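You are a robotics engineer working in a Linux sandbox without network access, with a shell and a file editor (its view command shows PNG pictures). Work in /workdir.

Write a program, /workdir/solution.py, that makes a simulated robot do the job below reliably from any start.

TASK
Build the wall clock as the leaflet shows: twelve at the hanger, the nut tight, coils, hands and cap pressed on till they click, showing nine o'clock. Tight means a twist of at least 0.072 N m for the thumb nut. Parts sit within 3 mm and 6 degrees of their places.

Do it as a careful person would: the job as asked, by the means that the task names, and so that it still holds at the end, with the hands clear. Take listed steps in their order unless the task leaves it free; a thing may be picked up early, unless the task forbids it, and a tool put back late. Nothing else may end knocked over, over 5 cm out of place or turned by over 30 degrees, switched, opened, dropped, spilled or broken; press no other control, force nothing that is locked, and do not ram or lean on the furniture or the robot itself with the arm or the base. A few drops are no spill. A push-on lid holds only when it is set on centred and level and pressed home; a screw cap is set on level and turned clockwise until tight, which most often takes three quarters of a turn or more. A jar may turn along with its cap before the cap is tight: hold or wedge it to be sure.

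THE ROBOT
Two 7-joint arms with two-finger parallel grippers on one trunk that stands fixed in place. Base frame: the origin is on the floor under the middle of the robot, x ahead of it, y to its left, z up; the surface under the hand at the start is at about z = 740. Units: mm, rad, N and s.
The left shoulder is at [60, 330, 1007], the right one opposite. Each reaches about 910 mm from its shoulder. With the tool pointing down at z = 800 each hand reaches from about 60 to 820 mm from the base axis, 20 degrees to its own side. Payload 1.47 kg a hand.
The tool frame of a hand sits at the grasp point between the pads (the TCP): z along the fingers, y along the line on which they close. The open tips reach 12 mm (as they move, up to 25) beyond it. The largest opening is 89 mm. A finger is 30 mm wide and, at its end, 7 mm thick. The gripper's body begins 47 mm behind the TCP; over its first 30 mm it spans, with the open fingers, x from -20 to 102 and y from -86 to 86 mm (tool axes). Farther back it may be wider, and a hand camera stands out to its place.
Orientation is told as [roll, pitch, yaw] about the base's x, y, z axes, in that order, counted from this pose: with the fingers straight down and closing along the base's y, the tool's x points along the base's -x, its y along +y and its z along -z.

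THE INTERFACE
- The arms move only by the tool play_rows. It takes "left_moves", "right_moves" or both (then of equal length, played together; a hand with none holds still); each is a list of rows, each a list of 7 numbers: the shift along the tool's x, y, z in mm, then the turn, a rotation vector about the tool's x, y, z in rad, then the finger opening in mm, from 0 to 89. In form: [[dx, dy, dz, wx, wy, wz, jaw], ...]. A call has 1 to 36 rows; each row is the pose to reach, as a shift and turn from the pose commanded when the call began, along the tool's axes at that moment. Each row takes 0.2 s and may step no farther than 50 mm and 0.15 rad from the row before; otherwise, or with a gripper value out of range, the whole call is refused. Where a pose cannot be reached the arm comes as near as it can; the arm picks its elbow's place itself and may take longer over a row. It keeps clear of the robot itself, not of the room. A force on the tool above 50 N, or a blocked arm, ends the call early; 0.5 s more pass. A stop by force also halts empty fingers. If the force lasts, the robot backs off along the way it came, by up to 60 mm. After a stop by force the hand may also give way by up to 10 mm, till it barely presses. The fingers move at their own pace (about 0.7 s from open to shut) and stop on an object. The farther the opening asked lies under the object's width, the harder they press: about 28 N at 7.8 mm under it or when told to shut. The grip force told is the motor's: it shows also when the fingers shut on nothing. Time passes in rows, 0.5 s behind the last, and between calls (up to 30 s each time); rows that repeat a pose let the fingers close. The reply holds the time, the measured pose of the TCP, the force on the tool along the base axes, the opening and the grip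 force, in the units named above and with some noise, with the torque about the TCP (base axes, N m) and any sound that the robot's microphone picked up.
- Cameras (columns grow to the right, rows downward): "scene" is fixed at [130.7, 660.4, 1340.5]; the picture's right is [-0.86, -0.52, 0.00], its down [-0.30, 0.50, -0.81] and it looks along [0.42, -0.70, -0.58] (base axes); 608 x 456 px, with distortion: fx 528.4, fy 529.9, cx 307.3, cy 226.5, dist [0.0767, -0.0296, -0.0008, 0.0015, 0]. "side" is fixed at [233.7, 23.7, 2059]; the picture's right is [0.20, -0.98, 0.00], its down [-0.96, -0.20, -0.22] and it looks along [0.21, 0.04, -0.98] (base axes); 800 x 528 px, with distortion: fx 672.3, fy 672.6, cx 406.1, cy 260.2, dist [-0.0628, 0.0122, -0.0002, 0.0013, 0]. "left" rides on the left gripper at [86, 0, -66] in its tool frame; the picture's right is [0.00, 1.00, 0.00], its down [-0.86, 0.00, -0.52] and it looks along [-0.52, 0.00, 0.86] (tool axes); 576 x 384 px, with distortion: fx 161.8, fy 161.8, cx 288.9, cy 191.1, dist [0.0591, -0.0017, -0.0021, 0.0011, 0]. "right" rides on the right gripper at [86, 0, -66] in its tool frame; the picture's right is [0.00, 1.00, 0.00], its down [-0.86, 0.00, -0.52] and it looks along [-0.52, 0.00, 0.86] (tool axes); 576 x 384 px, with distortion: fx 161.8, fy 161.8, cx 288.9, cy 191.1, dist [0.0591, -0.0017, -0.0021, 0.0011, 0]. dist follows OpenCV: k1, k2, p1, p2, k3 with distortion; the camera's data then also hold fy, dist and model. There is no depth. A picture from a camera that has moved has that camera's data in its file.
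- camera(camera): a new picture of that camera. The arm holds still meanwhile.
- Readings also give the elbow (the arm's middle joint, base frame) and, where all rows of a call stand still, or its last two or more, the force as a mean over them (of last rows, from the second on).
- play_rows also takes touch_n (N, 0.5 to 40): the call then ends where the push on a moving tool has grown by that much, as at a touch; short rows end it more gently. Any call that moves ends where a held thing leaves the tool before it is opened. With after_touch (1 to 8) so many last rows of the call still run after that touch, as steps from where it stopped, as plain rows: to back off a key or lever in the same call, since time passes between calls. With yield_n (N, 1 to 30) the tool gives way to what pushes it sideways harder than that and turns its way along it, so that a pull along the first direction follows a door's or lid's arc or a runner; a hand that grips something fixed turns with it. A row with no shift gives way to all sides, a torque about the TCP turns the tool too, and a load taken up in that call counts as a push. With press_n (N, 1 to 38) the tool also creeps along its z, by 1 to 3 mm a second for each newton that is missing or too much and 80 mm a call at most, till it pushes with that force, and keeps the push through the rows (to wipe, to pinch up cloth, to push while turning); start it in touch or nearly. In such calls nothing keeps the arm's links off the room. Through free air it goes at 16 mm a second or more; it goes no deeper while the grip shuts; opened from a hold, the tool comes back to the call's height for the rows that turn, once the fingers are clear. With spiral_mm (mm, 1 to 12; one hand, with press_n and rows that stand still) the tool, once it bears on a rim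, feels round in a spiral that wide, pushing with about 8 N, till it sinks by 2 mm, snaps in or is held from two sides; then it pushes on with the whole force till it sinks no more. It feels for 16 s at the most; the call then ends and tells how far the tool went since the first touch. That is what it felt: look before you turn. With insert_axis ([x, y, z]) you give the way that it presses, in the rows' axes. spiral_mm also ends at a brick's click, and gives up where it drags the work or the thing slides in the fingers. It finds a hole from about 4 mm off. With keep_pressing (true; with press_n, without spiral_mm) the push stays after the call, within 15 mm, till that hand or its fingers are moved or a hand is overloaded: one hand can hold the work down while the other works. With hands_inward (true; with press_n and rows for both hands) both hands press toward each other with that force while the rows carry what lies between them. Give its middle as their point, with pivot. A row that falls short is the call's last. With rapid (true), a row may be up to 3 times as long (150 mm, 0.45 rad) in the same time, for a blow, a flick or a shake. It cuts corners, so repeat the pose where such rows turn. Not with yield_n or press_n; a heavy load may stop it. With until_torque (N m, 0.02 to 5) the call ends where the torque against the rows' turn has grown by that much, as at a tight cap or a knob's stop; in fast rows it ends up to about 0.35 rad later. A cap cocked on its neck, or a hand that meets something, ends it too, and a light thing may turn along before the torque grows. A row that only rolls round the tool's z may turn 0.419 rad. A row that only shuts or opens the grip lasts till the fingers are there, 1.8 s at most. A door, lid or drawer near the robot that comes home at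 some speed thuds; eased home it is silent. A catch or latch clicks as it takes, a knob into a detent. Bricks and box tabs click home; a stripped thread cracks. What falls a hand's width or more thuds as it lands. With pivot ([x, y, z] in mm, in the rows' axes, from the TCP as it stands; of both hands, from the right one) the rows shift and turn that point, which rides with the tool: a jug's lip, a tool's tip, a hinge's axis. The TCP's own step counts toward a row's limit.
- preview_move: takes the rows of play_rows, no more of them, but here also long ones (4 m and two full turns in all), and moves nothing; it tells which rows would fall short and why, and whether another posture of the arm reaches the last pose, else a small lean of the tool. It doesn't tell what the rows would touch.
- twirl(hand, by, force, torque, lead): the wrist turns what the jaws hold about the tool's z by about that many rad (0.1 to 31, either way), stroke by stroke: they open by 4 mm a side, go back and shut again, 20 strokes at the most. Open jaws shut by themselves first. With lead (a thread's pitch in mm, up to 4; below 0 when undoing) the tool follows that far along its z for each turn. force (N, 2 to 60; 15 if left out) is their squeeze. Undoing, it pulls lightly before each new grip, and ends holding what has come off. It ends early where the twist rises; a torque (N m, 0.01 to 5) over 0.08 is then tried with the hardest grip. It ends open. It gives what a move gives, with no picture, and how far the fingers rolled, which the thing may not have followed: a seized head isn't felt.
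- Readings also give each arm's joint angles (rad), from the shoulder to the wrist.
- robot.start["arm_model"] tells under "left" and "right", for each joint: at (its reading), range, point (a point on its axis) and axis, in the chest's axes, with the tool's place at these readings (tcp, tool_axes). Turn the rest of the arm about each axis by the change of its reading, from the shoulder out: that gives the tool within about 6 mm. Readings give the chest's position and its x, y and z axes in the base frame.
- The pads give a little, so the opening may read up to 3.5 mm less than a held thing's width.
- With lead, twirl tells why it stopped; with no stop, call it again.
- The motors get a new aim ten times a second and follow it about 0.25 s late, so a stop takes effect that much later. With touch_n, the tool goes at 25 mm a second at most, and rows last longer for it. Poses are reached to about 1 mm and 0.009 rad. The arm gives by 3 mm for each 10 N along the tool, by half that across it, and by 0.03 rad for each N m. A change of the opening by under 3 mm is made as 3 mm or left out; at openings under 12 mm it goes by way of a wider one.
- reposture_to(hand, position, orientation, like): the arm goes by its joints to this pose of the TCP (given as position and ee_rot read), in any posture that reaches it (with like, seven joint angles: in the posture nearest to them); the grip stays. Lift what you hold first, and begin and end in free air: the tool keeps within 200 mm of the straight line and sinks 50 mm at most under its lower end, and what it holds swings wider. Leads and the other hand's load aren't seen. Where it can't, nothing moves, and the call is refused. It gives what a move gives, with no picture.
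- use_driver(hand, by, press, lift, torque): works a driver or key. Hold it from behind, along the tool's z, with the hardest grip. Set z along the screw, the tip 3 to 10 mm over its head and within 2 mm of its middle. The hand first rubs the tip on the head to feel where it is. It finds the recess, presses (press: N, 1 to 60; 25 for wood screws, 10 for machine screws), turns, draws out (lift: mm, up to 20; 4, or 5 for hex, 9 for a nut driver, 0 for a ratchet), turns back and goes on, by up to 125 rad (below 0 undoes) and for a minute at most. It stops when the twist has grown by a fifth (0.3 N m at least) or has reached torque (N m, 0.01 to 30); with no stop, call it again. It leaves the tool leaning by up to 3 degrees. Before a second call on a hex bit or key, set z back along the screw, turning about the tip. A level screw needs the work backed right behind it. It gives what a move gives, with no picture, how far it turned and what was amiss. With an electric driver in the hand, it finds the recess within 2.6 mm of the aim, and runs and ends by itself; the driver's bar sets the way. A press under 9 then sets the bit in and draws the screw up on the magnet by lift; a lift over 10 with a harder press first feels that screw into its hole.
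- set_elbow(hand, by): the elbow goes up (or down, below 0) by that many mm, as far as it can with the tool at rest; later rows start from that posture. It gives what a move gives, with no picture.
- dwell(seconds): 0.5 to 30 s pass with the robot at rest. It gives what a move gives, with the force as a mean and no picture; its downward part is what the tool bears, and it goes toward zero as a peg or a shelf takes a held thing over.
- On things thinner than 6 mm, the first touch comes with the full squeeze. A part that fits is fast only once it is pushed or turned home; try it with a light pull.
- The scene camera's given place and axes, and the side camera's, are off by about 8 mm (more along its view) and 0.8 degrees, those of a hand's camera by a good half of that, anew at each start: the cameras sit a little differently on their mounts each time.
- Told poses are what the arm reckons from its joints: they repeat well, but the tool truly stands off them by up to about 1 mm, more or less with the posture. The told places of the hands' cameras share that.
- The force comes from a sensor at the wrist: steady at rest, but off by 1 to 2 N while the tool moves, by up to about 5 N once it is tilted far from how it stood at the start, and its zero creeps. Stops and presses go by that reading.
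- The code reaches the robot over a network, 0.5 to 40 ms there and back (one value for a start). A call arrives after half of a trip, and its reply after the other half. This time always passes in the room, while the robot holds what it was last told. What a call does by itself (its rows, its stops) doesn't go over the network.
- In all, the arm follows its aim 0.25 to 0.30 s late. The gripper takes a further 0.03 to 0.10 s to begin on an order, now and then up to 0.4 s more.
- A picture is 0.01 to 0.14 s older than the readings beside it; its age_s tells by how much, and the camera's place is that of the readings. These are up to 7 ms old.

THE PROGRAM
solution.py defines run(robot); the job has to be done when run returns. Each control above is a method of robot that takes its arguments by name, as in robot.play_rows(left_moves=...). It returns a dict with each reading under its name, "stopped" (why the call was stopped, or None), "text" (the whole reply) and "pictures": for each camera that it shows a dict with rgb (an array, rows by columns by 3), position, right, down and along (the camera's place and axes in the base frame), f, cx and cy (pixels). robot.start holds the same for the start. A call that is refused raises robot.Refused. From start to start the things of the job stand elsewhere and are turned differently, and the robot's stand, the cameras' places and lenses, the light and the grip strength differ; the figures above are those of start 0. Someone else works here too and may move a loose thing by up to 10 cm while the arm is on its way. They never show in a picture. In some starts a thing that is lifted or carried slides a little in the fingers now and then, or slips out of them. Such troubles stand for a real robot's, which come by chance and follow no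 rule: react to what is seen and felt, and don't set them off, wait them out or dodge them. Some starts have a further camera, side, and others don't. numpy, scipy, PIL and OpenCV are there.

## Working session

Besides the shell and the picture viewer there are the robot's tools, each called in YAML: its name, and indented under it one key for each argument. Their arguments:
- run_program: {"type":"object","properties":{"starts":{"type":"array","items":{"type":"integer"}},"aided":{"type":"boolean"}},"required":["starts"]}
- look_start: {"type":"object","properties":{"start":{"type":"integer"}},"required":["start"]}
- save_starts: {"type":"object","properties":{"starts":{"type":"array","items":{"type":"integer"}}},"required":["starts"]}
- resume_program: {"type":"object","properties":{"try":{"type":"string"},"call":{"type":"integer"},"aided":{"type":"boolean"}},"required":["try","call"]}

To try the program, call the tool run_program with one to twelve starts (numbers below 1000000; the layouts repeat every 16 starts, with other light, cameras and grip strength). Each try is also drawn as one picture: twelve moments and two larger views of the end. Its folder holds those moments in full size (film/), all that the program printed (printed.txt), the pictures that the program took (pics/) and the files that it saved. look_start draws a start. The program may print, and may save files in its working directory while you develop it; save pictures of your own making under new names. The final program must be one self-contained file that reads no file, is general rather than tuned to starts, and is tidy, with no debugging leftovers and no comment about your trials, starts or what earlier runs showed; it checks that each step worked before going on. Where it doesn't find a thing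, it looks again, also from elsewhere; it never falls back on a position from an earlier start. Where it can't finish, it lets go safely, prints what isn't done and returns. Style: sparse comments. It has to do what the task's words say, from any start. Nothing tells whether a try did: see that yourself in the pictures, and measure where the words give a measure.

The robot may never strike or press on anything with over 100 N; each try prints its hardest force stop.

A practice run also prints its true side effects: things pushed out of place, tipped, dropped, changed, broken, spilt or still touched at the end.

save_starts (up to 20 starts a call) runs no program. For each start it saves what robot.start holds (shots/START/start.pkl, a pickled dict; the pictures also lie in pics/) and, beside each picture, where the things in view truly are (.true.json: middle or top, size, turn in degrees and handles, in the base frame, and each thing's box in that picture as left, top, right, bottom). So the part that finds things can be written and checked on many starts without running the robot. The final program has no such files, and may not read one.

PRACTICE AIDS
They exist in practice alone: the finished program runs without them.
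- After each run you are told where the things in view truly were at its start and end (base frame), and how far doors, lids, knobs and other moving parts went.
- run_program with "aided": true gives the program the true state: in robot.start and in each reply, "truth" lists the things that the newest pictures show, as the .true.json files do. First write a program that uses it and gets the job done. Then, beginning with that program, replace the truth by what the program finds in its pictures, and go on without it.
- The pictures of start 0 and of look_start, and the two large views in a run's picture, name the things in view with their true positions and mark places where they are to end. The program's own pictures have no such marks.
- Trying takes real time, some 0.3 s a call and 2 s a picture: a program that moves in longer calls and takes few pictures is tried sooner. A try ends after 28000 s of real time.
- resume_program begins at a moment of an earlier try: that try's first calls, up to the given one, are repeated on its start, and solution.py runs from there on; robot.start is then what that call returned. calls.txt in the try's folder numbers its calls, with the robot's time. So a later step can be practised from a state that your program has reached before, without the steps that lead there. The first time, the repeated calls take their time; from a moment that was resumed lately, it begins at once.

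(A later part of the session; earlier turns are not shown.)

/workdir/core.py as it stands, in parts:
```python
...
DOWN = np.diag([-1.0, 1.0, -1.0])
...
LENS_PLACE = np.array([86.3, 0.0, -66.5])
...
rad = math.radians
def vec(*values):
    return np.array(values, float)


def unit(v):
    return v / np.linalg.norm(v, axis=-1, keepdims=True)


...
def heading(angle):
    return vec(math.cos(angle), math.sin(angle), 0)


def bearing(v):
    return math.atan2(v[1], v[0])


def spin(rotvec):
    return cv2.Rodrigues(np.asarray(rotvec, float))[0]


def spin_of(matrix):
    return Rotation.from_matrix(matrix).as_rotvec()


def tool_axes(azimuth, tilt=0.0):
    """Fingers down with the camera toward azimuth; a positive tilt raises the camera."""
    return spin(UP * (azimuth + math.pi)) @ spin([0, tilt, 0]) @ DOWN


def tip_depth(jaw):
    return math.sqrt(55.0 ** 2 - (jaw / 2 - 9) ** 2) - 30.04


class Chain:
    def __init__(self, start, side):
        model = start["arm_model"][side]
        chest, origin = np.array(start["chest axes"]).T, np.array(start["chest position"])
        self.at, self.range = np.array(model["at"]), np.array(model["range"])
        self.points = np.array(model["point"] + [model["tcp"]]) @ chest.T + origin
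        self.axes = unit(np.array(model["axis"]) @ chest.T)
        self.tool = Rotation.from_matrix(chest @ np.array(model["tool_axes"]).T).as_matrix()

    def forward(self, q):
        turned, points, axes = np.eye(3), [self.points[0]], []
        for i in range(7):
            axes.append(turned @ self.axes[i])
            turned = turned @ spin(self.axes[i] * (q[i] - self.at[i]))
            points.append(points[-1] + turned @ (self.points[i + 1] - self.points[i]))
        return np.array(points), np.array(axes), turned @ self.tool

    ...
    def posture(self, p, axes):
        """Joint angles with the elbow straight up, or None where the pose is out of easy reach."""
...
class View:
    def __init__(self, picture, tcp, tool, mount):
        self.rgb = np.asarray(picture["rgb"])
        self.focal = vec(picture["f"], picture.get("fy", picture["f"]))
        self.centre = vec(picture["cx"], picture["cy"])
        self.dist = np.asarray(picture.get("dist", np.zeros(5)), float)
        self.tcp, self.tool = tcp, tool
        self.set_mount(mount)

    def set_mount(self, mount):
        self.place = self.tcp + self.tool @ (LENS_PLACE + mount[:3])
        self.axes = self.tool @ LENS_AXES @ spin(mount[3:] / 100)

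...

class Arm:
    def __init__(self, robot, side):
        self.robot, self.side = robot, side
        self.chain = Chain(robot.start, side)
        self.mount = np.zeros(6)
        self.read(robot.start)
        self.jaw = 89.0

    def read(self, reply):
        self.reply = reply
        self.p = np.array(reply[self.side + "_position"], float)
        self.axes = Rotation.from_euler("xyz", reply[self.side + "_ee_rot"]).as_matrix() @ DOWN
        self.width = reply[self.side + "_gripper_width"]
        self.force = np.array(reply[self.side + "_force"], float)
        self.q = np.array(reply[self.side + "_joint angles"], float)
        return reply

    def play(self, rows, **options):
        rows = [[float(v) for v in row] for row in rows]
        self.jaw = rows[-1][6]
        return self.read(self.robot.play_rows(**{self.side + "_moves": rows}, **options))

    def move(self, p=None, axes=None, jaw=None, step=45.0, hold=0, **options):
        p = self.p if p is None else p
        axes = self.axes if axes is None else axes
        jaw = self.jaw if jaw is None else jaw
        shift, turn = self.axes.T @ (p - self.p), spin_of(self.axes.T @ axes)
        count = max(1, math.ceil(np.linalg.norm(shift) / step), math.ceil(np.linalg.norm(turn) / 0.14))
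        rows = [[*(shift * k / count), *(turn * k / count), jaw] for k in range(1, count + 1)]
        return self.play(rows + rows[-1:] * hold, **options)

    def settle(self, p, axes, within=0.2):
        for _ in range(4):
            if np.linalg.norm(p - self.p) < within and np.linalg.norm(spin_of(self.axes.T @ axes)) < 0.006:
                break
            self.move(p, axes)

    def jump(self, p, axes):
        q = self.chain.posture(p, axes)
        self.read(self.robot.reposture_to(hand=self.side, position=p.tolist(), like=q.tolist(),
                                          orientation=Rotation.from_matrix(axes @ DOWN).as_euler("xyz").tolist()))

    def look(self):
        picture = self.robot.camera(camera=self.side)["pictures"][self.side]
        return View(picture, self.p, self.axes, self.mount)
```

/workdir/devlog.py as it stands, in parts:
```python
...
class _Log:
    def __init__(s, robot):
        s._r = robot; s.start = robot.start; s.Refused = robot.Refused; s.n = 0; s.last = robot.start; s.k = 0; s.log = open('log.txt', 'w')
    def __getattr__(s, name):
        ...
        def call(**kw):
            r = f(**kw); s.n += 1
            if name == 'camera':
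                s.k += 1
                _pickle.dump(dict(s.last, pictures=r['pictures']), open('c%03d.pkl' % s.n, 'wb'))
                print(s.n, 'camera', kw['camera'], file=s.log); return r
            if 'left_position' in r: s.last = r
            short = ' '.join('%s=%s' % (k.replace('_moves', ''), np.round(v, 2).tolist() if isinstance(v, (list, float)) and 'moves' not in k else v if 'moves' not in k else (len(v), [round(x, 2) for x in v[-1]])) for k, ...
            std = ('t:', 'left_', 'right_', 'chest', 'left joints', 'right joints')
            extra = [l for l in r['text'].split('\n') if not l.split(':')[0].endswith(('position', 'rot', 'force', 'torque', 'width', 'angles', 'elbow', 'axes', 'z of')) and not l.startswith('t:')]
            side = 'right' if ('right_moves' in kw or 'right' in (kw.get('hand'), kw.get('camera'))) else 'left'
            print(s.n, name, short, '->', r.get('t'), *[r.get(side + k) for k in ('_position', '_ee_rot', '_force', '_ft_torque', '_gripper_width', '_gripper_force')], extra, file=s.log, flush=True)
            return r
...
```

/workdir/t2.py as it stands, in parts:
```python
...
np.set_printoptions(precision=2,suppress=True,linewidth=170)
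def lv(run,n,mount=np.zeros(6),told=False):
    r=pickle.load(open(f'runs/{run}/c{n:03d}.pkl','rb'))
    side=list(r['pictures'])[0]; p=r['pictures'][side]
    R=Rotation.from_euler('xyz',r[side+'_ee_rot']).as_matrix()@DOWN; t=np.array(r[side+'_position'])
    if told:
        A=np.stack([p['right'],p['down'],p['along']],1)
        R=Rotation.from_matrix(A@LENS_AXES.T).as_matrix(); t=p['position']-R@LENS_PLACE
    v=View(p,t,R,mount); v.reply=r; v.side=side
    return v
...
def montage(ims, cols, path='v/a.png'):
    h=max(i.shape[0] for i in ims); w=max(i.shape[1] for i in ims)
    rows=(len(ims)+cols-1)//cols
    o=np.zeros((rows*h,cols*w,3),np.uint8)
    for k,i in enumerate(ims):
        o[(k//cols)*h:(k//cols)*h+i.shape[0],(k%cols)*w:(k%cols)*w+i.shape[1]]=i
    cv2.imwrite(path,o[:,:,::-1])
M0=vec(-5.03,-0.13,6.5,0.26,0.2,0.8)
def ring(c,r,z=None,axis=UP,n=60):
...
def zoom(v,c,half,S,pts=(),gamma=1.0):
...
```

```bash
cd /workdir
python3 - <<'E'
s=open('core.py').read()
a=s.index('class Arm:')
s=s[:a]+'''class Arm:
    def __init__(self, robot, side):
        self.robot, self.side = robot, side
        self.chain = Chain(robot.start, side)
        self.shoulder = self.chain.points[0]
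        self.mount = np.zeros(7)
        self.jaw = 89.0
        self.read(robot.start)

    def read(self, reply, aim=None):
        """Takes in a reply; the commanded pose is tracked beside the noisier reached one."""
        self.reply = reply
        self.p = np.array(reply[self.side + "_position"], float)
        self.axes = Rotation.from_euler("xyz", reply[self.side + "_ee_rot"]).as_matrix() @ DOWN
        self.width = reply[self.side + "_gripper_width"]
        self.force = np.array(reply[self.side + "_force"], float)
        self.q = np.array(reply[self.side + "_joint angles"], float)
        self.aim, self.aim_axes = self.p, self.axes
        if aim is not None and not reply["stopped"] and np.linalg.norm(aim[0] - self.p) < 2.5:
            self.aim = aim[0] + 0.35 * (self.p - aim[0])
            self.aim_axes = spin(0.35 * spin_of(self.axes @ aim[1].T)) @ aim[1]
        return reply

    def play(self, poses, jaw=None, **options):
        self.jaw = self.jaw if jaw is None else float(np.clip(jaw, 0, 89))
        rows = [[*map(float, self.aim_axes.T @ (p - self.aim)), *map(float, spin_of(self.aim_axes.T @ axes)), self.jaw]
                for p, axes in poses]
        return self.read(self.robot.play_rows(**{self.side + "_moves": rows}, **options), poses[-1])

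    def follow(self, poses, jaw=None, **options):
        while poses:
            count = min(36, len(poses))
            for k, (_, axes) in enumerate(poses[:count]):
                if np.linalg.norm(spin_of(self.aim_axes.T @ axes)) > 2.8:
                    count = k
                    break
            reply = self.play(poses[:count], jaw, **options)
            poses = poses[count:]
            if reply["stopped"]:
                break
        return reply

    def move(self, p=None, axes=None, jaw=None, step=40.0, hold=0, **options):
        goal = (self.aim if p is None else p, self.aim_axes if axes is None else axes)
        return self.follow(straight((self.aim, self.aim_axes), goal, step) + [goal] * hold, jaw, **options)

    def perch(self, p, axes, height):
        """A reachable pose above the given one, drawn toward the shoulder where need be."""
        inward = unit((self.shoulder - p) * vec(1, 1, 0))
        for back in (0, 20, 40, 70, 110, -30, -60):
            high = vec(p[0], p[1], max(p[2], height)) + back * inward
            q = self.chain.posture(high, axes)
            if q is not None:
                return high, q
        return vec(p[0], p[1], max(p[2], height)), self.q

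    def travel(self, p, axes, height=890.0, jaw=None):
        """Up, over by the joints, and down, so that the wrist never turns through its stop."""
        first, q0 = self.perch(self.aim, self.aim_axes, height)
        last, q1 = self.perch(p, axes, height)
        if abs(self.q[2]) > 0.45 or np.abs(self.q - q0)[[0, 4, 6]].max() > 0.9:
            self.move(first)
            self.reposture(first, self.aim_axes, q0)
        poses = straight((self.aim, self.aim_axes), (first, self.aim_axes))
        for share in np.linspace(0, 1, 2 + int(np.abs(q1 - q0).max() / 0.4))[1:-1]:
            points, _, tool = self.chain.forward(q0 + share * (q1 - q0))
            poses += straight(poses[-1], (vec(*points[7, :2], max(points[7, 2], min(first[2], last[2]))), tool))
        poses += straight(poses[-1], (last, axes))
        self.follow(poses + straight(poses[-1], (p, axes)), jaw)

    def reposture(self, p, axes, q):
        angles = Rotation.from_matrix(axes @ DOWN).as_euler("xyz")
        self.read(self.robot.reposture_to(hand=self.side, position=p.tolist(), orientation=angles.tolist(),
                                          like=q.tolist()))

    def look(self):
        picture = self.robot.camera(camera=self.side)["pictures"][self.side]
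        return View(picture, self.p, self.axes, self.mount)
'''
s=s.replace('''class Chain:''','''def straight(start, goal, step=40.0):
    shift, turn = goal[0] - start[0], spin_of(goal[1] @ start[1].T)
    count = max(1, math.ceil(np.linalg.norm(shift) / step), math.ceil(np.linalg.norm(turn) / 0.14))
    return [(start[0] + shift * k / count, spin(turn * k / count) @ start[1]) for k in range(1, count + 1)]


class Chain:''')
s=s.replace('''        self.focal = vec(picture["f"], picture.get("fy", picture["f"]))''','''        self.told_focal = vec(picture["f"], picture.get("fy", picture["f"]))''')
s=s.replace('''spin(mount[3:] / 100)''','''spin(mount[3:6] / 100)
        self.focal = self.told_focal * (1 + mount[6] / 100)''')
open('core.py','w').write(s)
s=open('t2.py').read()
s=s.replace('np.zeros(6)','np.zeros(7)').replace('0.26,0.2,0.8)','0.26,0.2,0.8,0)')
s=s.replace("v.reply=r;","v.reply=r; v.truth=r.get('truth'); v.tag=r.get('tag');")
open('t2.py','w').write(s)
s=open('devlog.py').read()
s=s.replace("pictures=r['pictures'])","pictures=r['pictures'], truth=r.get('truth'), tag=s.tag)").replace("s.n = 0;","s.n = 0; s.tag = None;").replace("kw['camera'], file=s.log)","kw['camera'], s.tag, file=s.log)")
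open('devlog.py','w').write(s)
E
cat > e1.py <<'E'

def cam_pose(cam, az, tilt):
    R = tool_axes(az, rad(tilt)); return cam - R @ LENS_PLACE, R
def run(robot):
    L, Rr = Arm(robot, 'left'), Arm(robot, 'right')
    T = robot.start['truth']; print(type(T), str(T)[:300])
    things = T['things'] if isinstance(T, dict) and 'things' in T else T
    get = lambda n: [np.array(t['centre'], float) for t in things if t['name'] == n]
    case = get('clock case')[0] - vec(13, 0, 0); face = get('pink clock face')[0]
    home = {'left': vec(330, 360, 950), 'right': vec(330, -330, 950)}
    for A in (Rr, L):
        A.reposture(home[A.side] + vec(100,0,0), tool_axes(0), A.chain.posture(home[A.side] + vec(100,0,0), tool_axes(0)))
    def shot(A, p, R, tag, direct=False):
        if A.chain.posture(p, R) is None: print('skip', tag); return
        if direct: A.move(p, R)
        else: A.travel(p, R)
        robot.tag = tag; A.look()
    for A, y in ((Rr, case[1] - 440), (L, case[1] + 380)):
        shot(A, vec(500, y, 800), tool_axes(0), 'fingers')
        A.move(jaw=30, hold=4); A.look(); A.move(jaw=89, hold=4)
    Rr.travel(home['right'], tool_axes(0))
    for az, tilt, dx, dy, h in ((0,0,60,0,135),(0,0,10,-50,135),(0,0,40,50,150),(-90,0,0,-60,135),(-130,0,-50,-50,135),(90,0,0,60,135),(100,-25,0,0,110),(0,-25,0,0,110),(-80,20,0,-120,150)):
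        shot(L, *cam_pose(vec(face[0]+dx, face[1]+dy, 766+h), rad(az), tilt), 'face')
    for az, tilt, dx, dy, h in ((-20,0,60,-20,135),(-110,0,-20,-60,135),(70,0,20,60,135)):
        shot(L, *cam_pose(vec(case[0]+dx, case[1]+dy, 776+h), rad(az), tilt), 'case')
    parts = [(t['name'], np.array(t['centre'], float)) for t in things if t['name'] in ('hour coil','thumb nut','hour hand','minute hand','pearl cap','clock movement')]
    mine = lambda A, c: (np.linalg.norm((c - L.shoulder)[:2]) < max(680, np.linalg.norm((c - Rr.shoulder)[:2]))) == (A is L)
    for A in (L, Rr):
        for dx, dy in (((40, 90), (-170, -20), (-170, -220)) if A is L else ((-110, -330), (30, -200), (70, -330))):
            az = rad(70) if A is L else rad(-80)
            shot(A, *cam_pose(vec(case[0]+dx, case[1]+dy, 950), az, 0), 'survey')
        for name, c in parts:
            if not mine(A, c): continue
            out = bearing(c - A.shoulder); far = np.linalg.norm((c - A.shoulder)[:2])
            base = c - heading(out) * max(0, far - 650)
            for k, (da, a, r) in enumerate(((0, 0, 55), (0, 120, 55), (0, -120, 55))):
                cam = base + r * heading(out + rad(a)); cam[2] = 862 if name != 'clock movement' else 880
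                shot(A, *cam_pose(cam, out + rad(a * 0.7), -22), (name, c.tolist()))
        A.travel(home[A.side], tool_axes(0))
E
cat core.py e1.py devlog.py > solution.py
```

```text
(no output)
```

run_program:
  starts: [2]
  aided: true

```text
start 2: the program ran to its end; ended at 235 s after 120 calls; force stops 0; side effects: none; picture: runs/007_start2/film.png
truly, at the start (base frame, mm): clock movement middle [707.0, -38.0, 776.0], turned 69.0 degrees; pink clock face middle [593.0, 285.0, 768.0], turned -140.0 degrees; hour coil middle [488.0, -35.0, 760.0], turned -90.0 degrees; hour coil middle [458.0, -90.0, 760.0], turned 149.0 degrees; hour coil middle [543.0, -35.0, 760.0], turned -90.0 degrees; hour coil middle [543.0, -95.0, 760.0], turned -90.0 degrees; thumb nut middle [543.0, -155.0, 756.0], turned -90.0 degrees; hour hand middle [669.0, -134.0, 755.0], turned 19.0 degrees; minute hand middle [587.0, -193.0, 754.0], turned -15.0 degrees; pearl cap middle [441.0, -169.0, 746.0], turned 109.0 degrees; clock case middle [571.0, 90.0, 769.0], turned -90.0 degrees; green work board middle [593.0, 90.0, 757.0], turned -90.0 degrees
truly, at the end (base frame, mm): clock movement middle [707.0, -38.0, 776.0], turned 69.0 degrees; pink clock face middle [593.0, 285.0, 768.0], turned -140.0 degrees; hour coil middle [488.0, -35.0, 760.0], turned -90.0 degrees; hour coil middle [458.0, -90.0, 760.0], turned 149.0 degrees; hour coil middle [543.0, -35.0, 760.0], turned -90.0 degrees; hour coil middle [543.0, -95.0, 760.0], turned -90.0 degrees; thumb nut middle [543.0, -155.0, 756.0], turned -90.0 degrees; hour hand middle [669.0, -134.0, 755.0], turned 19.0 degrees; minute hand middle [587.0, -193.0, 754.0], turned -15.0 degrees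; pearl cap middle [441.0, -169.0, 746.0], turned 109.0 degrees; clock case middle [571.0, 90.0, 769.0], turned -90.0 degrees; green work board middle [593.0, 90.0, 757.0], turned -90.0 degrees
<class 'list'> [{'name': 'clock movement', 'centre': [707.0, -38.0, 776.0], 'size': [56.0, 56.0, 49.0], 'yaw': 69.0, 'tilt': 0, 'foot_top_z': [752.0, 801.0]}, {'name': 'pink clock face', 'centre': [593.0, 285.0, 768.0], 'size': [160.0, 160.0, 13.0], 'yaw': -140.0, 'tilt': 0, 'foot_top_z': [762.0, 775.0]}, {'name':
```

```bash
cd /workdir; grep -v "\[\]$" runs/007_start2/log.txt | grep -v camera | cut -c1-420 | head; grep -c reposture runs/007_start2/log.txt
```

```text
4
```

run_program:
  starts: [0,1,3,4,6,7,11,13,14,15]
  aided: true

```text
start 0: the program ran to its end; ended at 235 s after 120 calls; force stops 0; side effects: none; picture: runs/008_start0/film.png
truly, at the start (base frame, mm): clock movement middle [706.0, -112.0, 776.0], turned 91.0 degrees; pink clock face middle [593.0, 285.0, 768.0], turned -140.0 degrees; hour coil middle [438.0, 20.0, 748.0], turned -64.0 degrees; hour coil middle [426.0, -100.0, 747.0], turned -155.0 degrees; hour coil middle [543.0, -35.0, 760.0], turned -90.0 degrees; hour coil middle [543.0, -95.0, 760.0], turned -90.0 degrees; thumb nut middle [519.0, -138.0, 756.0], turned 101.0 degrees; hour hand middle [610.0, -72.0, 755.0], turned -98.0 degrees; minute hand middle [638.0, -193.0, 755.0], turned -141.0 degrees; pearl cap middle [361.0, -47.0, 746.0], turned -148.0 degrees; clock case middle [571.0, 90.0, 769.0], turned -90.0 degrees; green work board middle [593.0, 90.0, 757.0], turned -90.0 degrees
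truly, at the end (base frame, mm): clock movement middle [706.0, -112.0, 776.0], turned 91.0 degrees; pink clock face middle [593.0, 285.0, 768.0], turned -140.0 degrees; hour coil middle [438.0, 20.0, 748.0], turned -64.0 degrees; hour coil middle [426.0, -100.0, 747.0], turned -155.0 degrees; hour coil middle [543.0, -35.0, 760.0], turned -90.0 degrees; hour coil middle [543.0, -95.0, 760.0], turned -90.0 degrees; thumb nut middle [519.0, -138.0, 756.0], turned 101.0 degrees; hour hand middle [610.0, -72.0, 755.0], turned -98.0 degrees; minute hand middle [638.0, -193.0, 755.0], turned -141.0 degrees; pearl cap middle [361.0, -47.0, 746.0], turned -148.0 degrees; clock case middle [571.0, 90.0, 769.0], turned -90.0 degrees; green work board middle [593.0, 90.0, 757.0], turned -90.0 degrees
<class 'list'> [{'name': 'clock movement', 'centre': [706.0, -112.0, 776.0], 'size': [56.0, 56.0, 49.0], 'yaw': 91.0, 'tilt': 0, 'foot_top_z': [752.0, 801.0]}, {'name': 'pink clock face', 'centre': [593.0, 285.0, 768.0], 'size': [160.0, 160.0, 13.0], 'yaw': -140.0, 'tilt': 0, 'foot_top_z': [762.0, 775.0]}, {'name'

start 1: the program ran to its end; ended at 235 s after 120 calls; force stops 0; side effects: none; picture: runs/008_start1/film.png
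truly, at the start (base frame, mm): clock movement middle [664.0, -41.0, 776.0], turned -80.0 degrees; pink clock face middle [593.0, 335.0, 768.0], turned -140.0 degrees; hour coil middle [431.0, 25.0, 748.0], turned 21.0 degrees; hour coil middle [407.0, -21.0, 748.0], turned -117.0 degrees; hour coil middle [535.0, 25.0, 760.0], turned -141.0 degrees; hour coil middle [543.0, -45.0, 760.0], turned -90.0 degrees; thumb nut middle [504.0, -164.0, 744.0], turned -23.0 degrees; hour hand middle [587.0, -19.0, 755.0], turned 127.0 degrees; minute hand middle [674.0, -149.0, 751.0], turned -51.0 degrees; pearl cap middle [455.0, -81.0, 758.0], turned 63.0 degrees; clock case middle [571.0, 140.0, 769.0], turned -90.0 degrees; green work board middle [593.0, 140.0, 757.0], turned -90.0 degrees
truly, at the end (base frame, mm): clock movement middle [664.0, -41.0, 776.0], turned -80.0 degrees; pink clock face middle [593.0, 335.0, 768.0], turned -140.0 degrees; hour coil middle [431.0, 25.0, 748.0], turned 21.0 degrees; hour coil middle [407.0, -21.0, 748.0], turned -117.0 degrees; hour coil middle [535.0, 25.0, 760.0], turned -141.0 degrees; hour coil middle [543.0, -45.0, 760.0], turned -90.0 degrees; thumb nut middle [504.0, -164.0, 744.0], turned -23.0 degrees; hour hand middle [587.0, -19.0, 755.0], turned 127.0 degrees; minute hand middle [674.0, -149.0, 751.0], turned -51.0 degrees; pearl cap middle [455.0, -81.0, 758.0], turned 63.0 degrees; clock case middle [571.0, 140.0, 769.0], turned -90.0 degrees; green work board middle [593.0, 140.0, 757.0], turned -90.0 degrees
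<class 'list'> [{'name': 'clock movement', 'centre': [664.0, -41.0, 776.0], 'size': [56.0, 56.0, 49.0], 'yaw': -80.0, 'tilt': 0, 'foot_top_z': [752.0, 801.0]}, {'name': 'pink clock face', 'centre': [593.0, 335.0, 768.0], 'size': [160.0, 160.0, 13.0], 'yaw': -140.0, 'tilt': 0, 'foot_top_z': [762.0, 775.0]}, {'name'

start 3: the program ran to its end; ended at 232 s after 118 calls; force stops 0; side effects: none; picture: runs/008_start3/film.png
truly, at the start (base frame, mm): clock movement middle [817.0, 176.0, 776.0], turned -86.0 degrees; pink clock face middle [693.0, 335.0, 768.0], turned -140.0 degrees; hour coil middle [525.0, 58.0, 748.0], turned 79.0 degrees; hour coil middle [532.0, -9.0, 747.0], turned -73.0 degrees; hour coil middle [632.0, 11.0, 760.0], turned -135.0 degrees; hour coil middle [643.0, -45.0, 760.0], turned -90.0 degrees; thumb nut middle [643.0, -105.0, 756.0], turned -90.0 degrees; hour hand middle [697.0, -7.0, 755.0], turned -92.0 degrees; minute hand middle [741.0, -123.0, 755.0], turned -68.0 degrees; pearl cap middle [427.0, -25.0, 746.0], turned 21.0 degrees; clock case middle [671.0, 140.0, 769.0], turned -90.0 degrees; green work board middle [693.0, 140.0, 757.0], turned -90.0 degrees
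truly, at the end (base frame, mm): clock movement middle [817.0, 176.0, 776.0], turned -86.0 degrees; pink clock face middle [693.0, 335.0, 768.0], turned -140.0 degrees; hour coil middle [525.0, 58.0, 748.0], turned 79.0 degrees; hour coil middle [532.0, -9.0, 747.0], turned -73.0 degrees; hour coil middle [632.0, 11.0, 760.0], turned -135.0 degrees; hour coil middle [643.0, -45.0, 760.0], turned -90.0 degrees; thumb nut middle [643.0, -105.0, 756.0], turned -90.0 degrees; hour hand middle [697.0, -7.0, 755.0], turned -92.0 degrees; minute hand middle [741.0, -123.0, 755.0], turned -68.0 degrees; pearl cap middle [427.0, -25.0, 746.0], turned 21.0 degrees; clock case middle [671.0, 140.0, 769.0], turned -90.0 degrees
<class 'list'> [{'name': 'clock movement', 'centre': [817.0, 176.0, 776.0], 'size': [56.0, 56.0, 49.0], 'yaw': -86.0, 'tilt': 0, 'foot_top_z': [752.0, 801.0]}, {'name': 'pink clock face', 'centre': [693.0, 335.0, 768.0], 'size': [160.0, 160.0, 13.0], 'yaw': -140.0, 'tilt': 0, 'foot_top_z': [762.0, 775.0]}, {'name'

start 4: the program ran to its end; ended at 232 s after 120 calls; force stops 0; side effects: none; picture: runs/008_start4/film.png
truly, at the start (base frame, mm): clock movement middle [714.0, -14.0, 776.0], turned -5.0 degrees; pink clock face middle [593.0, 335.0, 768.0], turned -140.0 degrees; hour coil middle [420.0, -5.0, 748.0], turned -25.0 degrees; hour coil middle [409.0, -71.0, 748.0], turned -153.0 degrees; hour coil middle [543.0, 15.0, 760.0], turned -90.0 degrees; hour coil middle [543.0, -45.0, 760.0], turned -90.0 degrees; thumb nut middle [543.0, -105.0, 756.0], turned -90.0 degrees; hour hand middle [610.0, -22.0, 755.0], turned -98.0 degrees; minute hand middle [665.0, -101.0, 755.0], turned -43.0 degrees; pearl cap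 middle [523.0, -155.0, 746.0], turned 96.0 degrees; clock case middle [571.0, 140.0, 769.0], turned -90.0 degrees; green work board middle [593.0, 140.0, 757.0], turned -90.0 degrees
truly, at the end (base frame, mm): clock movement middle [714.0, -14.0, 776.0], turned -5.0 degrees; pink clock face middle [593.0, 335.0, 768.0], turned -140.0 degrees; hour coil middle [420.0, -5.0, 748.0], turned -25.0 degrees; hour coil middle [409.0, -71.0, 748.0], turned -153.0 degrees; hour coil middle [543.0, 15.0, 760.0], turned -90.0 degrees; hour coil middle [543.0, -45.0, 760.0], turned -90.0 degrees; thumb nut middle [543.0, -105.0, 756.0], turned -90.0 degrees; hour hand middle [610.0, -22.0, 755.0], turned -98.0 degrees; minute hand middle [665.0, -101.0, 755.0], turned -43.0 degrees; pearl cap middle [523.0, -155.0, 746.0], turned 96.0 degrees; clock case middle [571.0, 140.0, 769.0], turned -90.0 degrees; green work board middle [593.0, 140.0, 757.0], turned -90.0 degrees
<class 'list'> [{'name': 'clock movement', 'centre': [714.0, -14.0, 776.0], 'size': [56.0, 56.0, 49.0], 'yaw': -5.0, 'tilt': 0, 'foot_top_z': [752.0, 801.0]}, {'name': 'pink clock face', 'centre': [593.0, 335.0, 768.0], 'size': [160.0, 160.0, 13.0], 'yaw': -140.0, 'tilt': 0, 'foot_top_z': [762.0, 775.0]}, {'name':

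start 6: the program ran to its end; ended at 229 s after 120 calls; force stops 0; side effects: none; picture: runs/008_start6/film.png
truly, at the start (base frame, mm): clock movement middle [717.0, -24.0, 776.0], turned 174.0 degrees; pink clock face middle [643.0, 335.0, 768.0], turned -140.0 degrees; hour coil middle [478.0, 85.0, 748.0], turned 75.0 degrees; hour coil middle [517.0, -16.0, 760.0], turned 160.0 degrees; hour coil middle [563.0, 20.0, 760.0], turned 180.0 degrees; hour coil middle [593.0, -45.0, 760.0], turned -90.0 degrees; thumb nut middle [593.0, -105.0, 756.0], turned -90.0 degrees; hour hand middle [660.0, -23.0, 755.0], turned -98.0 degrees; minute hand middle [636.0, -101.0, 755.0], turned -149.0 degrees; pearl cap middle [552.0, -164.0, 746.0], turned -73.0 degrees; clock case middle [621.0, 140.0, 769.0], turned -90.0 degrees; green work board middle [643.0, 140.0, 757.0], turned -90.0 degrees
truly, at the end (base frame, mm): clock movement middle [717.0, -24.0, 776.0], turned 174.0 degrees; pink clock face middle [643.0, 335.0, 768.0], turned -140.0 degrees; hour coil middle [478.0, 85.0, 748.0], turned 75.0 degrees; hour coil middle [517.0, -16.0, 760.0], turned 160.0 degrees; hour coil middle [563.0, 20.0, 760.0], turned 180.0 degrees; hour coil middle [593.0, -45.0, 760.0], turned -90.0 degrees; thumb nut middle [593.0, -105.0, 756.0], turned -90.0 degrees; hour hand middle [660.0, -23.0, 755.0], turned -98.0 degrees; minute hand middle [636.0, -101.0, 755.0], turned -149.0 degrees; pearl cap middle [552.0, -164.0, 746.0], turned -73.0 degrees; clock case middle [621.0, 140.0, 769.0], turned -90.0 degrees; green work board middle [643.0, 140.0, 757.0], turned -90.0 degrees
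<class 'list'> [{'name': 'clock movement', 'centre': [717.0, -24.0, 776.0], 'size': [56.0, 56.0, 49.0], 'yaw': 174.0, 'tilt': 0, 'foot_top_z': [752.0, 801.0]}, {'name': 'pink clock face', 'centre': [643.0, 335.0, 768.0], 'size': [160.0, 160.0, 13.0], 'yaw': -140.0, 'tilt': 0, 'foot_top_z': [762.0, 775.0]}, {'name'

start 7: the program ran to its end; ended at 236 s after 120 calls; force stops 0; side effects: none; picture: runs/008_start7/film.png
truly, at the start (base frame, mm): clock movement middle [765.0, 51.0, 776.0], turned 176.0 degrees; pink clock face middle [643.0, 335.0, 768.0], turned -140.0 degrees; hour coil middle [490.0, 94.0, 752.0], turned 118.0 degrees; hour coil middle [476.0, -33.0, 748.0], turned -98.0 degrees; hour coil middle [574.0, 31.0, 760.0], turned 173.0 degrees; hour coil middle [584.0, -11.0, 760.0], turned -67.0 degrees; thumb nut middle [584.0, -130.0, 756.0], turned 29.0 degrees; hour hand middle [632.0, -32.0, 755.0], turned -172.0 degrees; minute hand middle [642.0, -106.0, 755.0], turned -41.0 degrees; pearl cap middle [380.0, -70.0, 746.0], turned 10.0 degrees; clock case middle [621.0, 140.0, 769.0], turned -90.0 degrees; green work board middle [643.0, 140.0, 757.0], turned -90.0 degrees
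truly, at the end (base frame, mm): clock movement middle [765.0, 51.0, 776.0], turned 176.0 degrees; pink clock face middle [643.0, 335.0, 768.0], turned -140.0 degrees; hour coil middle [490.0, 94.0, 752.0], turned 118.0 degrees; hour coil middle [476.0, -33.0, 748.0], turned -98.0 degrees; hour coil middle [574.0, 31.0, 760.0], turned 173.0 degrees; hour coil middle [584.0, -11.0, 760.0], turned -67.0 degrees; thumb nut middle [584.0, -130.0, 756.0], turned 29.0 degrees; hour hand middle [632.0, -32.0, 755.0], turned -172.0 degrees; minute hand middle [642.0, -106.0, 755.0], turned -41.0 degrees; pearl cap middle [380.0, -70.0, 746.0], turned 10.0 degrees; clock case middle [621.0, 140.0, 769.0], turned -90.0 degrees; green work board middle [643.0, 140.0, 757.0], turned -90.0 degrees
<class 'list'> [{'name': 'clock movement', 'centre': [765.0, 51.0, 776.0], 'size': [56.0, 56.0, 49.0], 'yaw': 176.0, 'tilt': 0, 'foot_top_z': [752.0, 801.0]}, {'name': 'pink clock face', 'centre': [643.0, 335.0, 768.0], 'size': [160.0, 160.0, 13.0], 'yaw': -140.0, 'tilt': 0, 'foot_top_z': [762.0, 775.0]}, {'name':

start 11: the program ran to its end; ended at 232 s after 118 calls; force stops 0; side effects: none; picture: runs/008_start11/film.png
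truly, at the start (base frame, mm): clock movement middle [754.0, -119.0, 776.0], turned 29.0 degrees; pink clock face middle [643.0, 235.0, 768.0], turned -140.0 degrees; hour coil middle [473.0, -2.0, 748.0], turned -100.0 degrees; hour coil middle [541.0, -106.0, 760.0], turned -50.0 degrees; hour coil middle [593.0, -85.0, 760.0], turned -90.0 degrees; hour coil middle [593.0, -145.0, 760.0], turned -90.0 degrees; thumb nut middle [561.0, -216.0, 756.0], turned 151.0 degrees; hour hand middle [655.0, -127.0, 755.0], turned 68.0 degrees; minute hand middle [617.0, -190.0, 755.0], turned 110.0 degrees; pearl cap middle [470.0, -195.0, 746.0], turned 88.0 degrees; clock case middle [621.0, 40.0, 769.0], turned -90.0 degrees; green work board middle [643.0, 40.0, 757.0], turned -90.0 degrees
truly, at the end (base frame, mm): clock movement middle [754.0, -119.0, 776.0], turned 29.0 degrees; pink clock face middle [643.0, 235.0, 768.0], turned -140.0 degrees; hour coil middle [473.0, -2.0, 748.0], turned -100.0 degrees; hour coil middle [541.0, -106.0, 760.0], turned -50.0 degrees; hour coil middle [593.0, -85.0, 760.0], turned -90.0 degrees; hour coil middle [593.0, -145.0, 760.0], turned -90.0 degrees; thumb nut middle [561.0, -216.0, 756.0], turned 151.0 degrees; hour hand middle [655.0, -127.0, 755.0], turned 68.0 degrees; minute hand middle [617.0, -190.0, 755.0], turned 110.0 degrees; pearl cap middle [470.0, -195.0, 746.0], turned 88.0 degrees
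<class 'list'> [{'name': 'clock movement', 'centre': [754.0, -119.0, 776.0], 'size': [56.0, 56.0, 49.0], 'yaw': 29.0, 'tilt': 0, 'foot_top_z': [752.0, 801.0]}, {'name': 'pink clock face', 'centre': [643.0, 235.0, 768.0], 'size': [160.0, 160.0, 13.0], 'yaw': -140.0, 'tilt': 0, 'foot_top_z': [762.0, 775.0]}, {'name'

start 13: the program ran to its end; ended at 237 s after 124 calls; force stops 0; side effects: none; picture: runs/008_start13/film.png
truly, at the start (base frame, mm): clock movement middle [719.0, 104.0, 776.0], turned -16.0 degrees; pink clock face middle [593.0, 335.0, 768.0], turned -140.0 degrees; hour coil middle [395.0, 30.0, 748.0], turned 113.0 degrees; hour coil middle [440.0, -67.0, 753.0], turned -89.0 degrees; hour coil middle [543.0, 15.0, 760.0], turned -90.0 degrees; hour coil middle [543.0, -45.0, 760.0], turned -90.0 degrees; thumb nut middle [543.0, -105.0, 756.0], turned -90.0 degrees; hour hand middle [588.0, -7.0, 755.0], turned -135.0 degrees; minute hand middle [663.0, -96.0, 755.0], turned -159.0 degrees; pearl cap middle [476.0, -154.0, 746.0], turned -106.0 degrees; clock case middle [571.0, 140.0, 769.0], turned -90.0 degrees; green work board middle [593.0, 140.0, 757.0], turned -90.0 degrees
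truly, at the end (base frame, mm): clock movement middle [719.0, 104.0, 776.0], turned -16.0 degrees; pink clock face middle [593.0, 335.0, 768.0], turned -140.0 degrees; hour coil middle [395.0, 30.0, 748.0], turned 113.0 degrees; hour coil middle [440.0, -67.0, 753.0], turned -89.0 degrees; hour coil middle [543.0, 15.0, 760.0], turned -90.0 degrees; hour coil middle [543.0, -45.0, 760.0], turned -90.0 degrees; thumb nut middle [543.0, -105.0, 756.0], turned -90.0 degrees; hour hand middle [588.0, -7.0, 755.0], turned -135.0 degrees; minute hand middle [663.0, -96.0, 755.0], turned -159.0 degrees; pearl cap middle [476.0, -154.0, 746.0], turned -106.0 degrees; clock case middle [571.0, 140.0, 769.0], turned -90.0 degrees; green work board middle [593.0, 140.0, 757.0], turned -90.0 degrees
<class 'list'> [{'name': 'clock movement', 'centre': [719.0, 104.0, 776.0], 'size': [56.0, 56.0, 49.0], 'yaw': -16.0, 'tilt': 0, 'foot_top_z': [752.0, 801.0]}, {'name': 'pink clock face', 'centre': [593.0, 335.0, 768.0], 'size': [160.0, 160.0, 13.0], 'yaw': -140.0, 'tilt': 0, 'foot_top_z': [762.0, 775.0]}, {'name'

start 14: the program ran to its end; ended at 234 s after 118 calls; force stops 0; side effects: none; picture: runs/008_start14/film.png
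truly, at the start (base frame, mm): clock movement middle [772.0, -14.0, 776.0], turned -9.0 degrees; pink clock face middle [643.0, 335.0, 768.0], turned -140.0 degrees; hour coil middle [538.0, 15.0, 760.0], turned -90.0 degrees; hour coil middle [552.0, -33.0, 760.0], turned 8.0 degrees; hour coil middle [593.0, 15.0, 760.0], turned -90.0 degrees; hour coil middle [593.0, -45.0, 760.0], turned -90.0 degrees; thumb nut middle [577.0, -85.0, 756.0], turned -77.0 degrees; hour hand middle [711.0, -50.0, 755.0], turned 70.0 degrees; minute hand middle [669.0, -148.0, 752.0], turned 26.0 degrees; pearl cap middle [490.0, -112.0, 746.0], turned -67.0 degrees; clock case middle [621.0, 140.0, 769.0], turned -90.0 degrees; green work board middle [643.0, 140.0, 757.0], turned -90.0 degrees
truly, at the end (base frame, mm): clock movement middle [772.0, -14.0, 776.0], turned -9.0 degrees; pink clock face middle [643.0, 335.0, 768.0], turned -140.0 degrees; hour coil middle [537.0, 45.0, 760.0], turned -95.0 degrees; hour coil middle [552.0, -33.0, 760.0], turned 8.0 degrees; hour coil middle [593.0, 15.0, 760.0], turned -90.0 degrees; hour coil middle [593.0, -45.0, 760.0], turned -90.0 degrees; thumb nut middle [577.0, -85.0, 756.0], turned -77.0 degrees; hour hand middle [711.0, -50.0, 755.0], turned 70.0 degrees; minute hand middle [669.0, -148.0, 752.0], turned 26.0 degrees; pearl cap middle [490.0, -112.0, 746.0], turned -67.0 degrees; clock case middle [621.0, 140.0, 769.0], turned -90.0 degrees; green work board middle [643.0, 140.0, 757.0], turned -90.0 degrees
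<class 'list'> [{'name': 'clock movement', 'centre': [772.0, -14.0, 776.0], 'size': [56.0, 56.0, 49.0], 'yaw': -9.0, 'tilt': 0, 'foot_top_z': [752.0, 801.0]}, {'name': 'pink clock face', 'centre': [643.0, 335.0, 768.0], 'size': [160.0, 160.0, 13.0], 'yaw': -140.0, 'tilt': 0, 'foot_top_z': [762.0, 775.0]}, {'name':

start 15: the program ran to its end; ended at 230 s after 120 calls; force stops 0; side effects: none; picture: runs/008_start15/film.png
truly, at the start (base frame, mm): clock movement middle [656.0, -66.0, 776.0], turned 106.0 degrees; pink clock face middle [593.0, 335.0, 768.0], turned -140.0 degrees; hour coil middle [488.0, 15.0, 760.0], turned -90.0 degrees; hour coil middle [458.0, -27.0, 760.0], turned 101.0 degrees; hour coil middle [543.0, 15.0, 760.0], turned -90.0 degrees; hour coil middle [513.0, -45.0, 760.0], turned -120.0 degrees; thumb nut middle [543.0, -105.0, 756.0], turned -90.0 degrees; hour hand middle [587.0, -31.0, 755.0], turned -48.0 degrees; minute hand middle [665.0, -147.0, 745.0], turned -98.0 degrees; pearl cap middle [465.0, -81.0, 758.0], turned -56.0 degrees; clock case middle [571.0, 140.0, 769.0], turned -90.0 degrees; green work board middle [593.0, 140.0, 757.0], turned -90.0 degrees
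truly, at the end (base frame, mm): clock movement middle [656.0, -66.0, 776.0], turned 106.0 degrees; pink clock face middle [593.0, 335.0, 768.0], turned -140.0 degrees; hour coil middle [488.0, 15.0, 760.0], turned -90.0 degrees; hour coil middle [458.0, -27.0, 760.0], turned 101.0 degrees; hour coil middle [543.0, 15.0, 760.0], turned -90.0 degrees; hour coil middle [513.0, -45.0, 760.0], turned -120.0 degrees; thumb nut middle [543.0, -105.0, 756.0], turned -90.0 degrees; hour hand middle [587.0, -31.0, 755.0], turned -48.0 degrees; minute hand middle [665.0, -147.0, 745.0], turned -98.0 degrees; pearl cap middle [465.0, -81.0, 758.0], turned -56.0 degrees; clock case middle [571.0, 140.0, 769.0], turned -90.0 degrees; green work board middle [593.0, 140.0, 757.0], turned -90.0 degrees
<class 'list'> [{'name': 'clock movement', 'centre': [656.0, -66.0, 776.0], 'size': [56.0, 56.0, 49.0], 'yaw': 106.0, 'tilt': 0, 'foot_top_z': [752.0, 801.0]}, {'name': 'pink clock face', 'centre': [593.0, 335.0, 768.0], 'size': [160.0, 160.0, 13.0], 'yaw': -140.0, 'tilt': 0, 'foot_top_z': [762.0, 775.0]}, {'name'
```

```bash
cd /workdir; cat >> t2.py <<'E'
DATA={2:'007_start2',**{s:f'008_start{s}' for s in (0,1,3,4,6,7,11,13,14,15)}}
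def views(run,mounts=None):
    out=[]
    for f in sorted(glob.glob(f'runs/{run}/c[0-9]*.pkl')):
        v=lv(run,int(re.search(r'c(\d+)\.pkl',f)[1])); v.n=int(re.search(r'c(\d+)\.pkl',f)[1])
        if mounts: v.set_mount(mounts[v.side])
        out.append(v)
    return out
def group(vs,name):
    g={}
    for v in vs:
        if isinstance(v.tag,tuple) and v.tag[0]==name: g.setdefault(tuple(v.tag[1]),[]).append(v)
    return g
E
cat > e.py <<'E'
from t2 import *
ims=[]
for s in (2,4,6,11,7,13,1,3):
    vs=views(DATA[s])
    for c,g in group(vs,'pearl cap').items():
        ims+=[zoom(v,c,24,5) for v in g]
    print(s,[(t['name'],t['centre'],t['yaw']) for v in vs for t in v.truth if 'leaf' in t['name']][:1])
for s,k in ((0,(426,-100,747)),(3,(532,-9,747)),(7,(490,94,752)),(13,(440,-67,753))):
    ims+=[zoom(v,k,30,4) for v in group(views(DATA[s]),'hour coil')[k]]
for s in (1,0):
    for c,g in group(views(DATA[s]),'thumb nut').items(): ims+=[zoom(v,c,30,4) for v in g]
montage(ims,6)
E
python3 e.py
```

```text
2 [('clock leaflet', [867.0, 98.0, 873.0], -92.0)]
4 [('clock leaflet', [870.0, 100.0, 873.0], -87.0)]
6 [('clock leaflet', [914.0, 111.0, 873.0], -93.0)]
11 [('clock leaflet', [913.0, 106.0, 873.0], -92.0)]
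7 [('clock leaflet', [934.0, 122.0, 873.0], -89.0)]
13 [('clock leaflet', [879.0, 137.0, 873.0], -89.0)]
1 [('clock leaflet', [863.0, 111.0, 873.0], -90.0)]
3 [('clock leaflet', [976.0, 214.0, 873.0], -92.0)]
```

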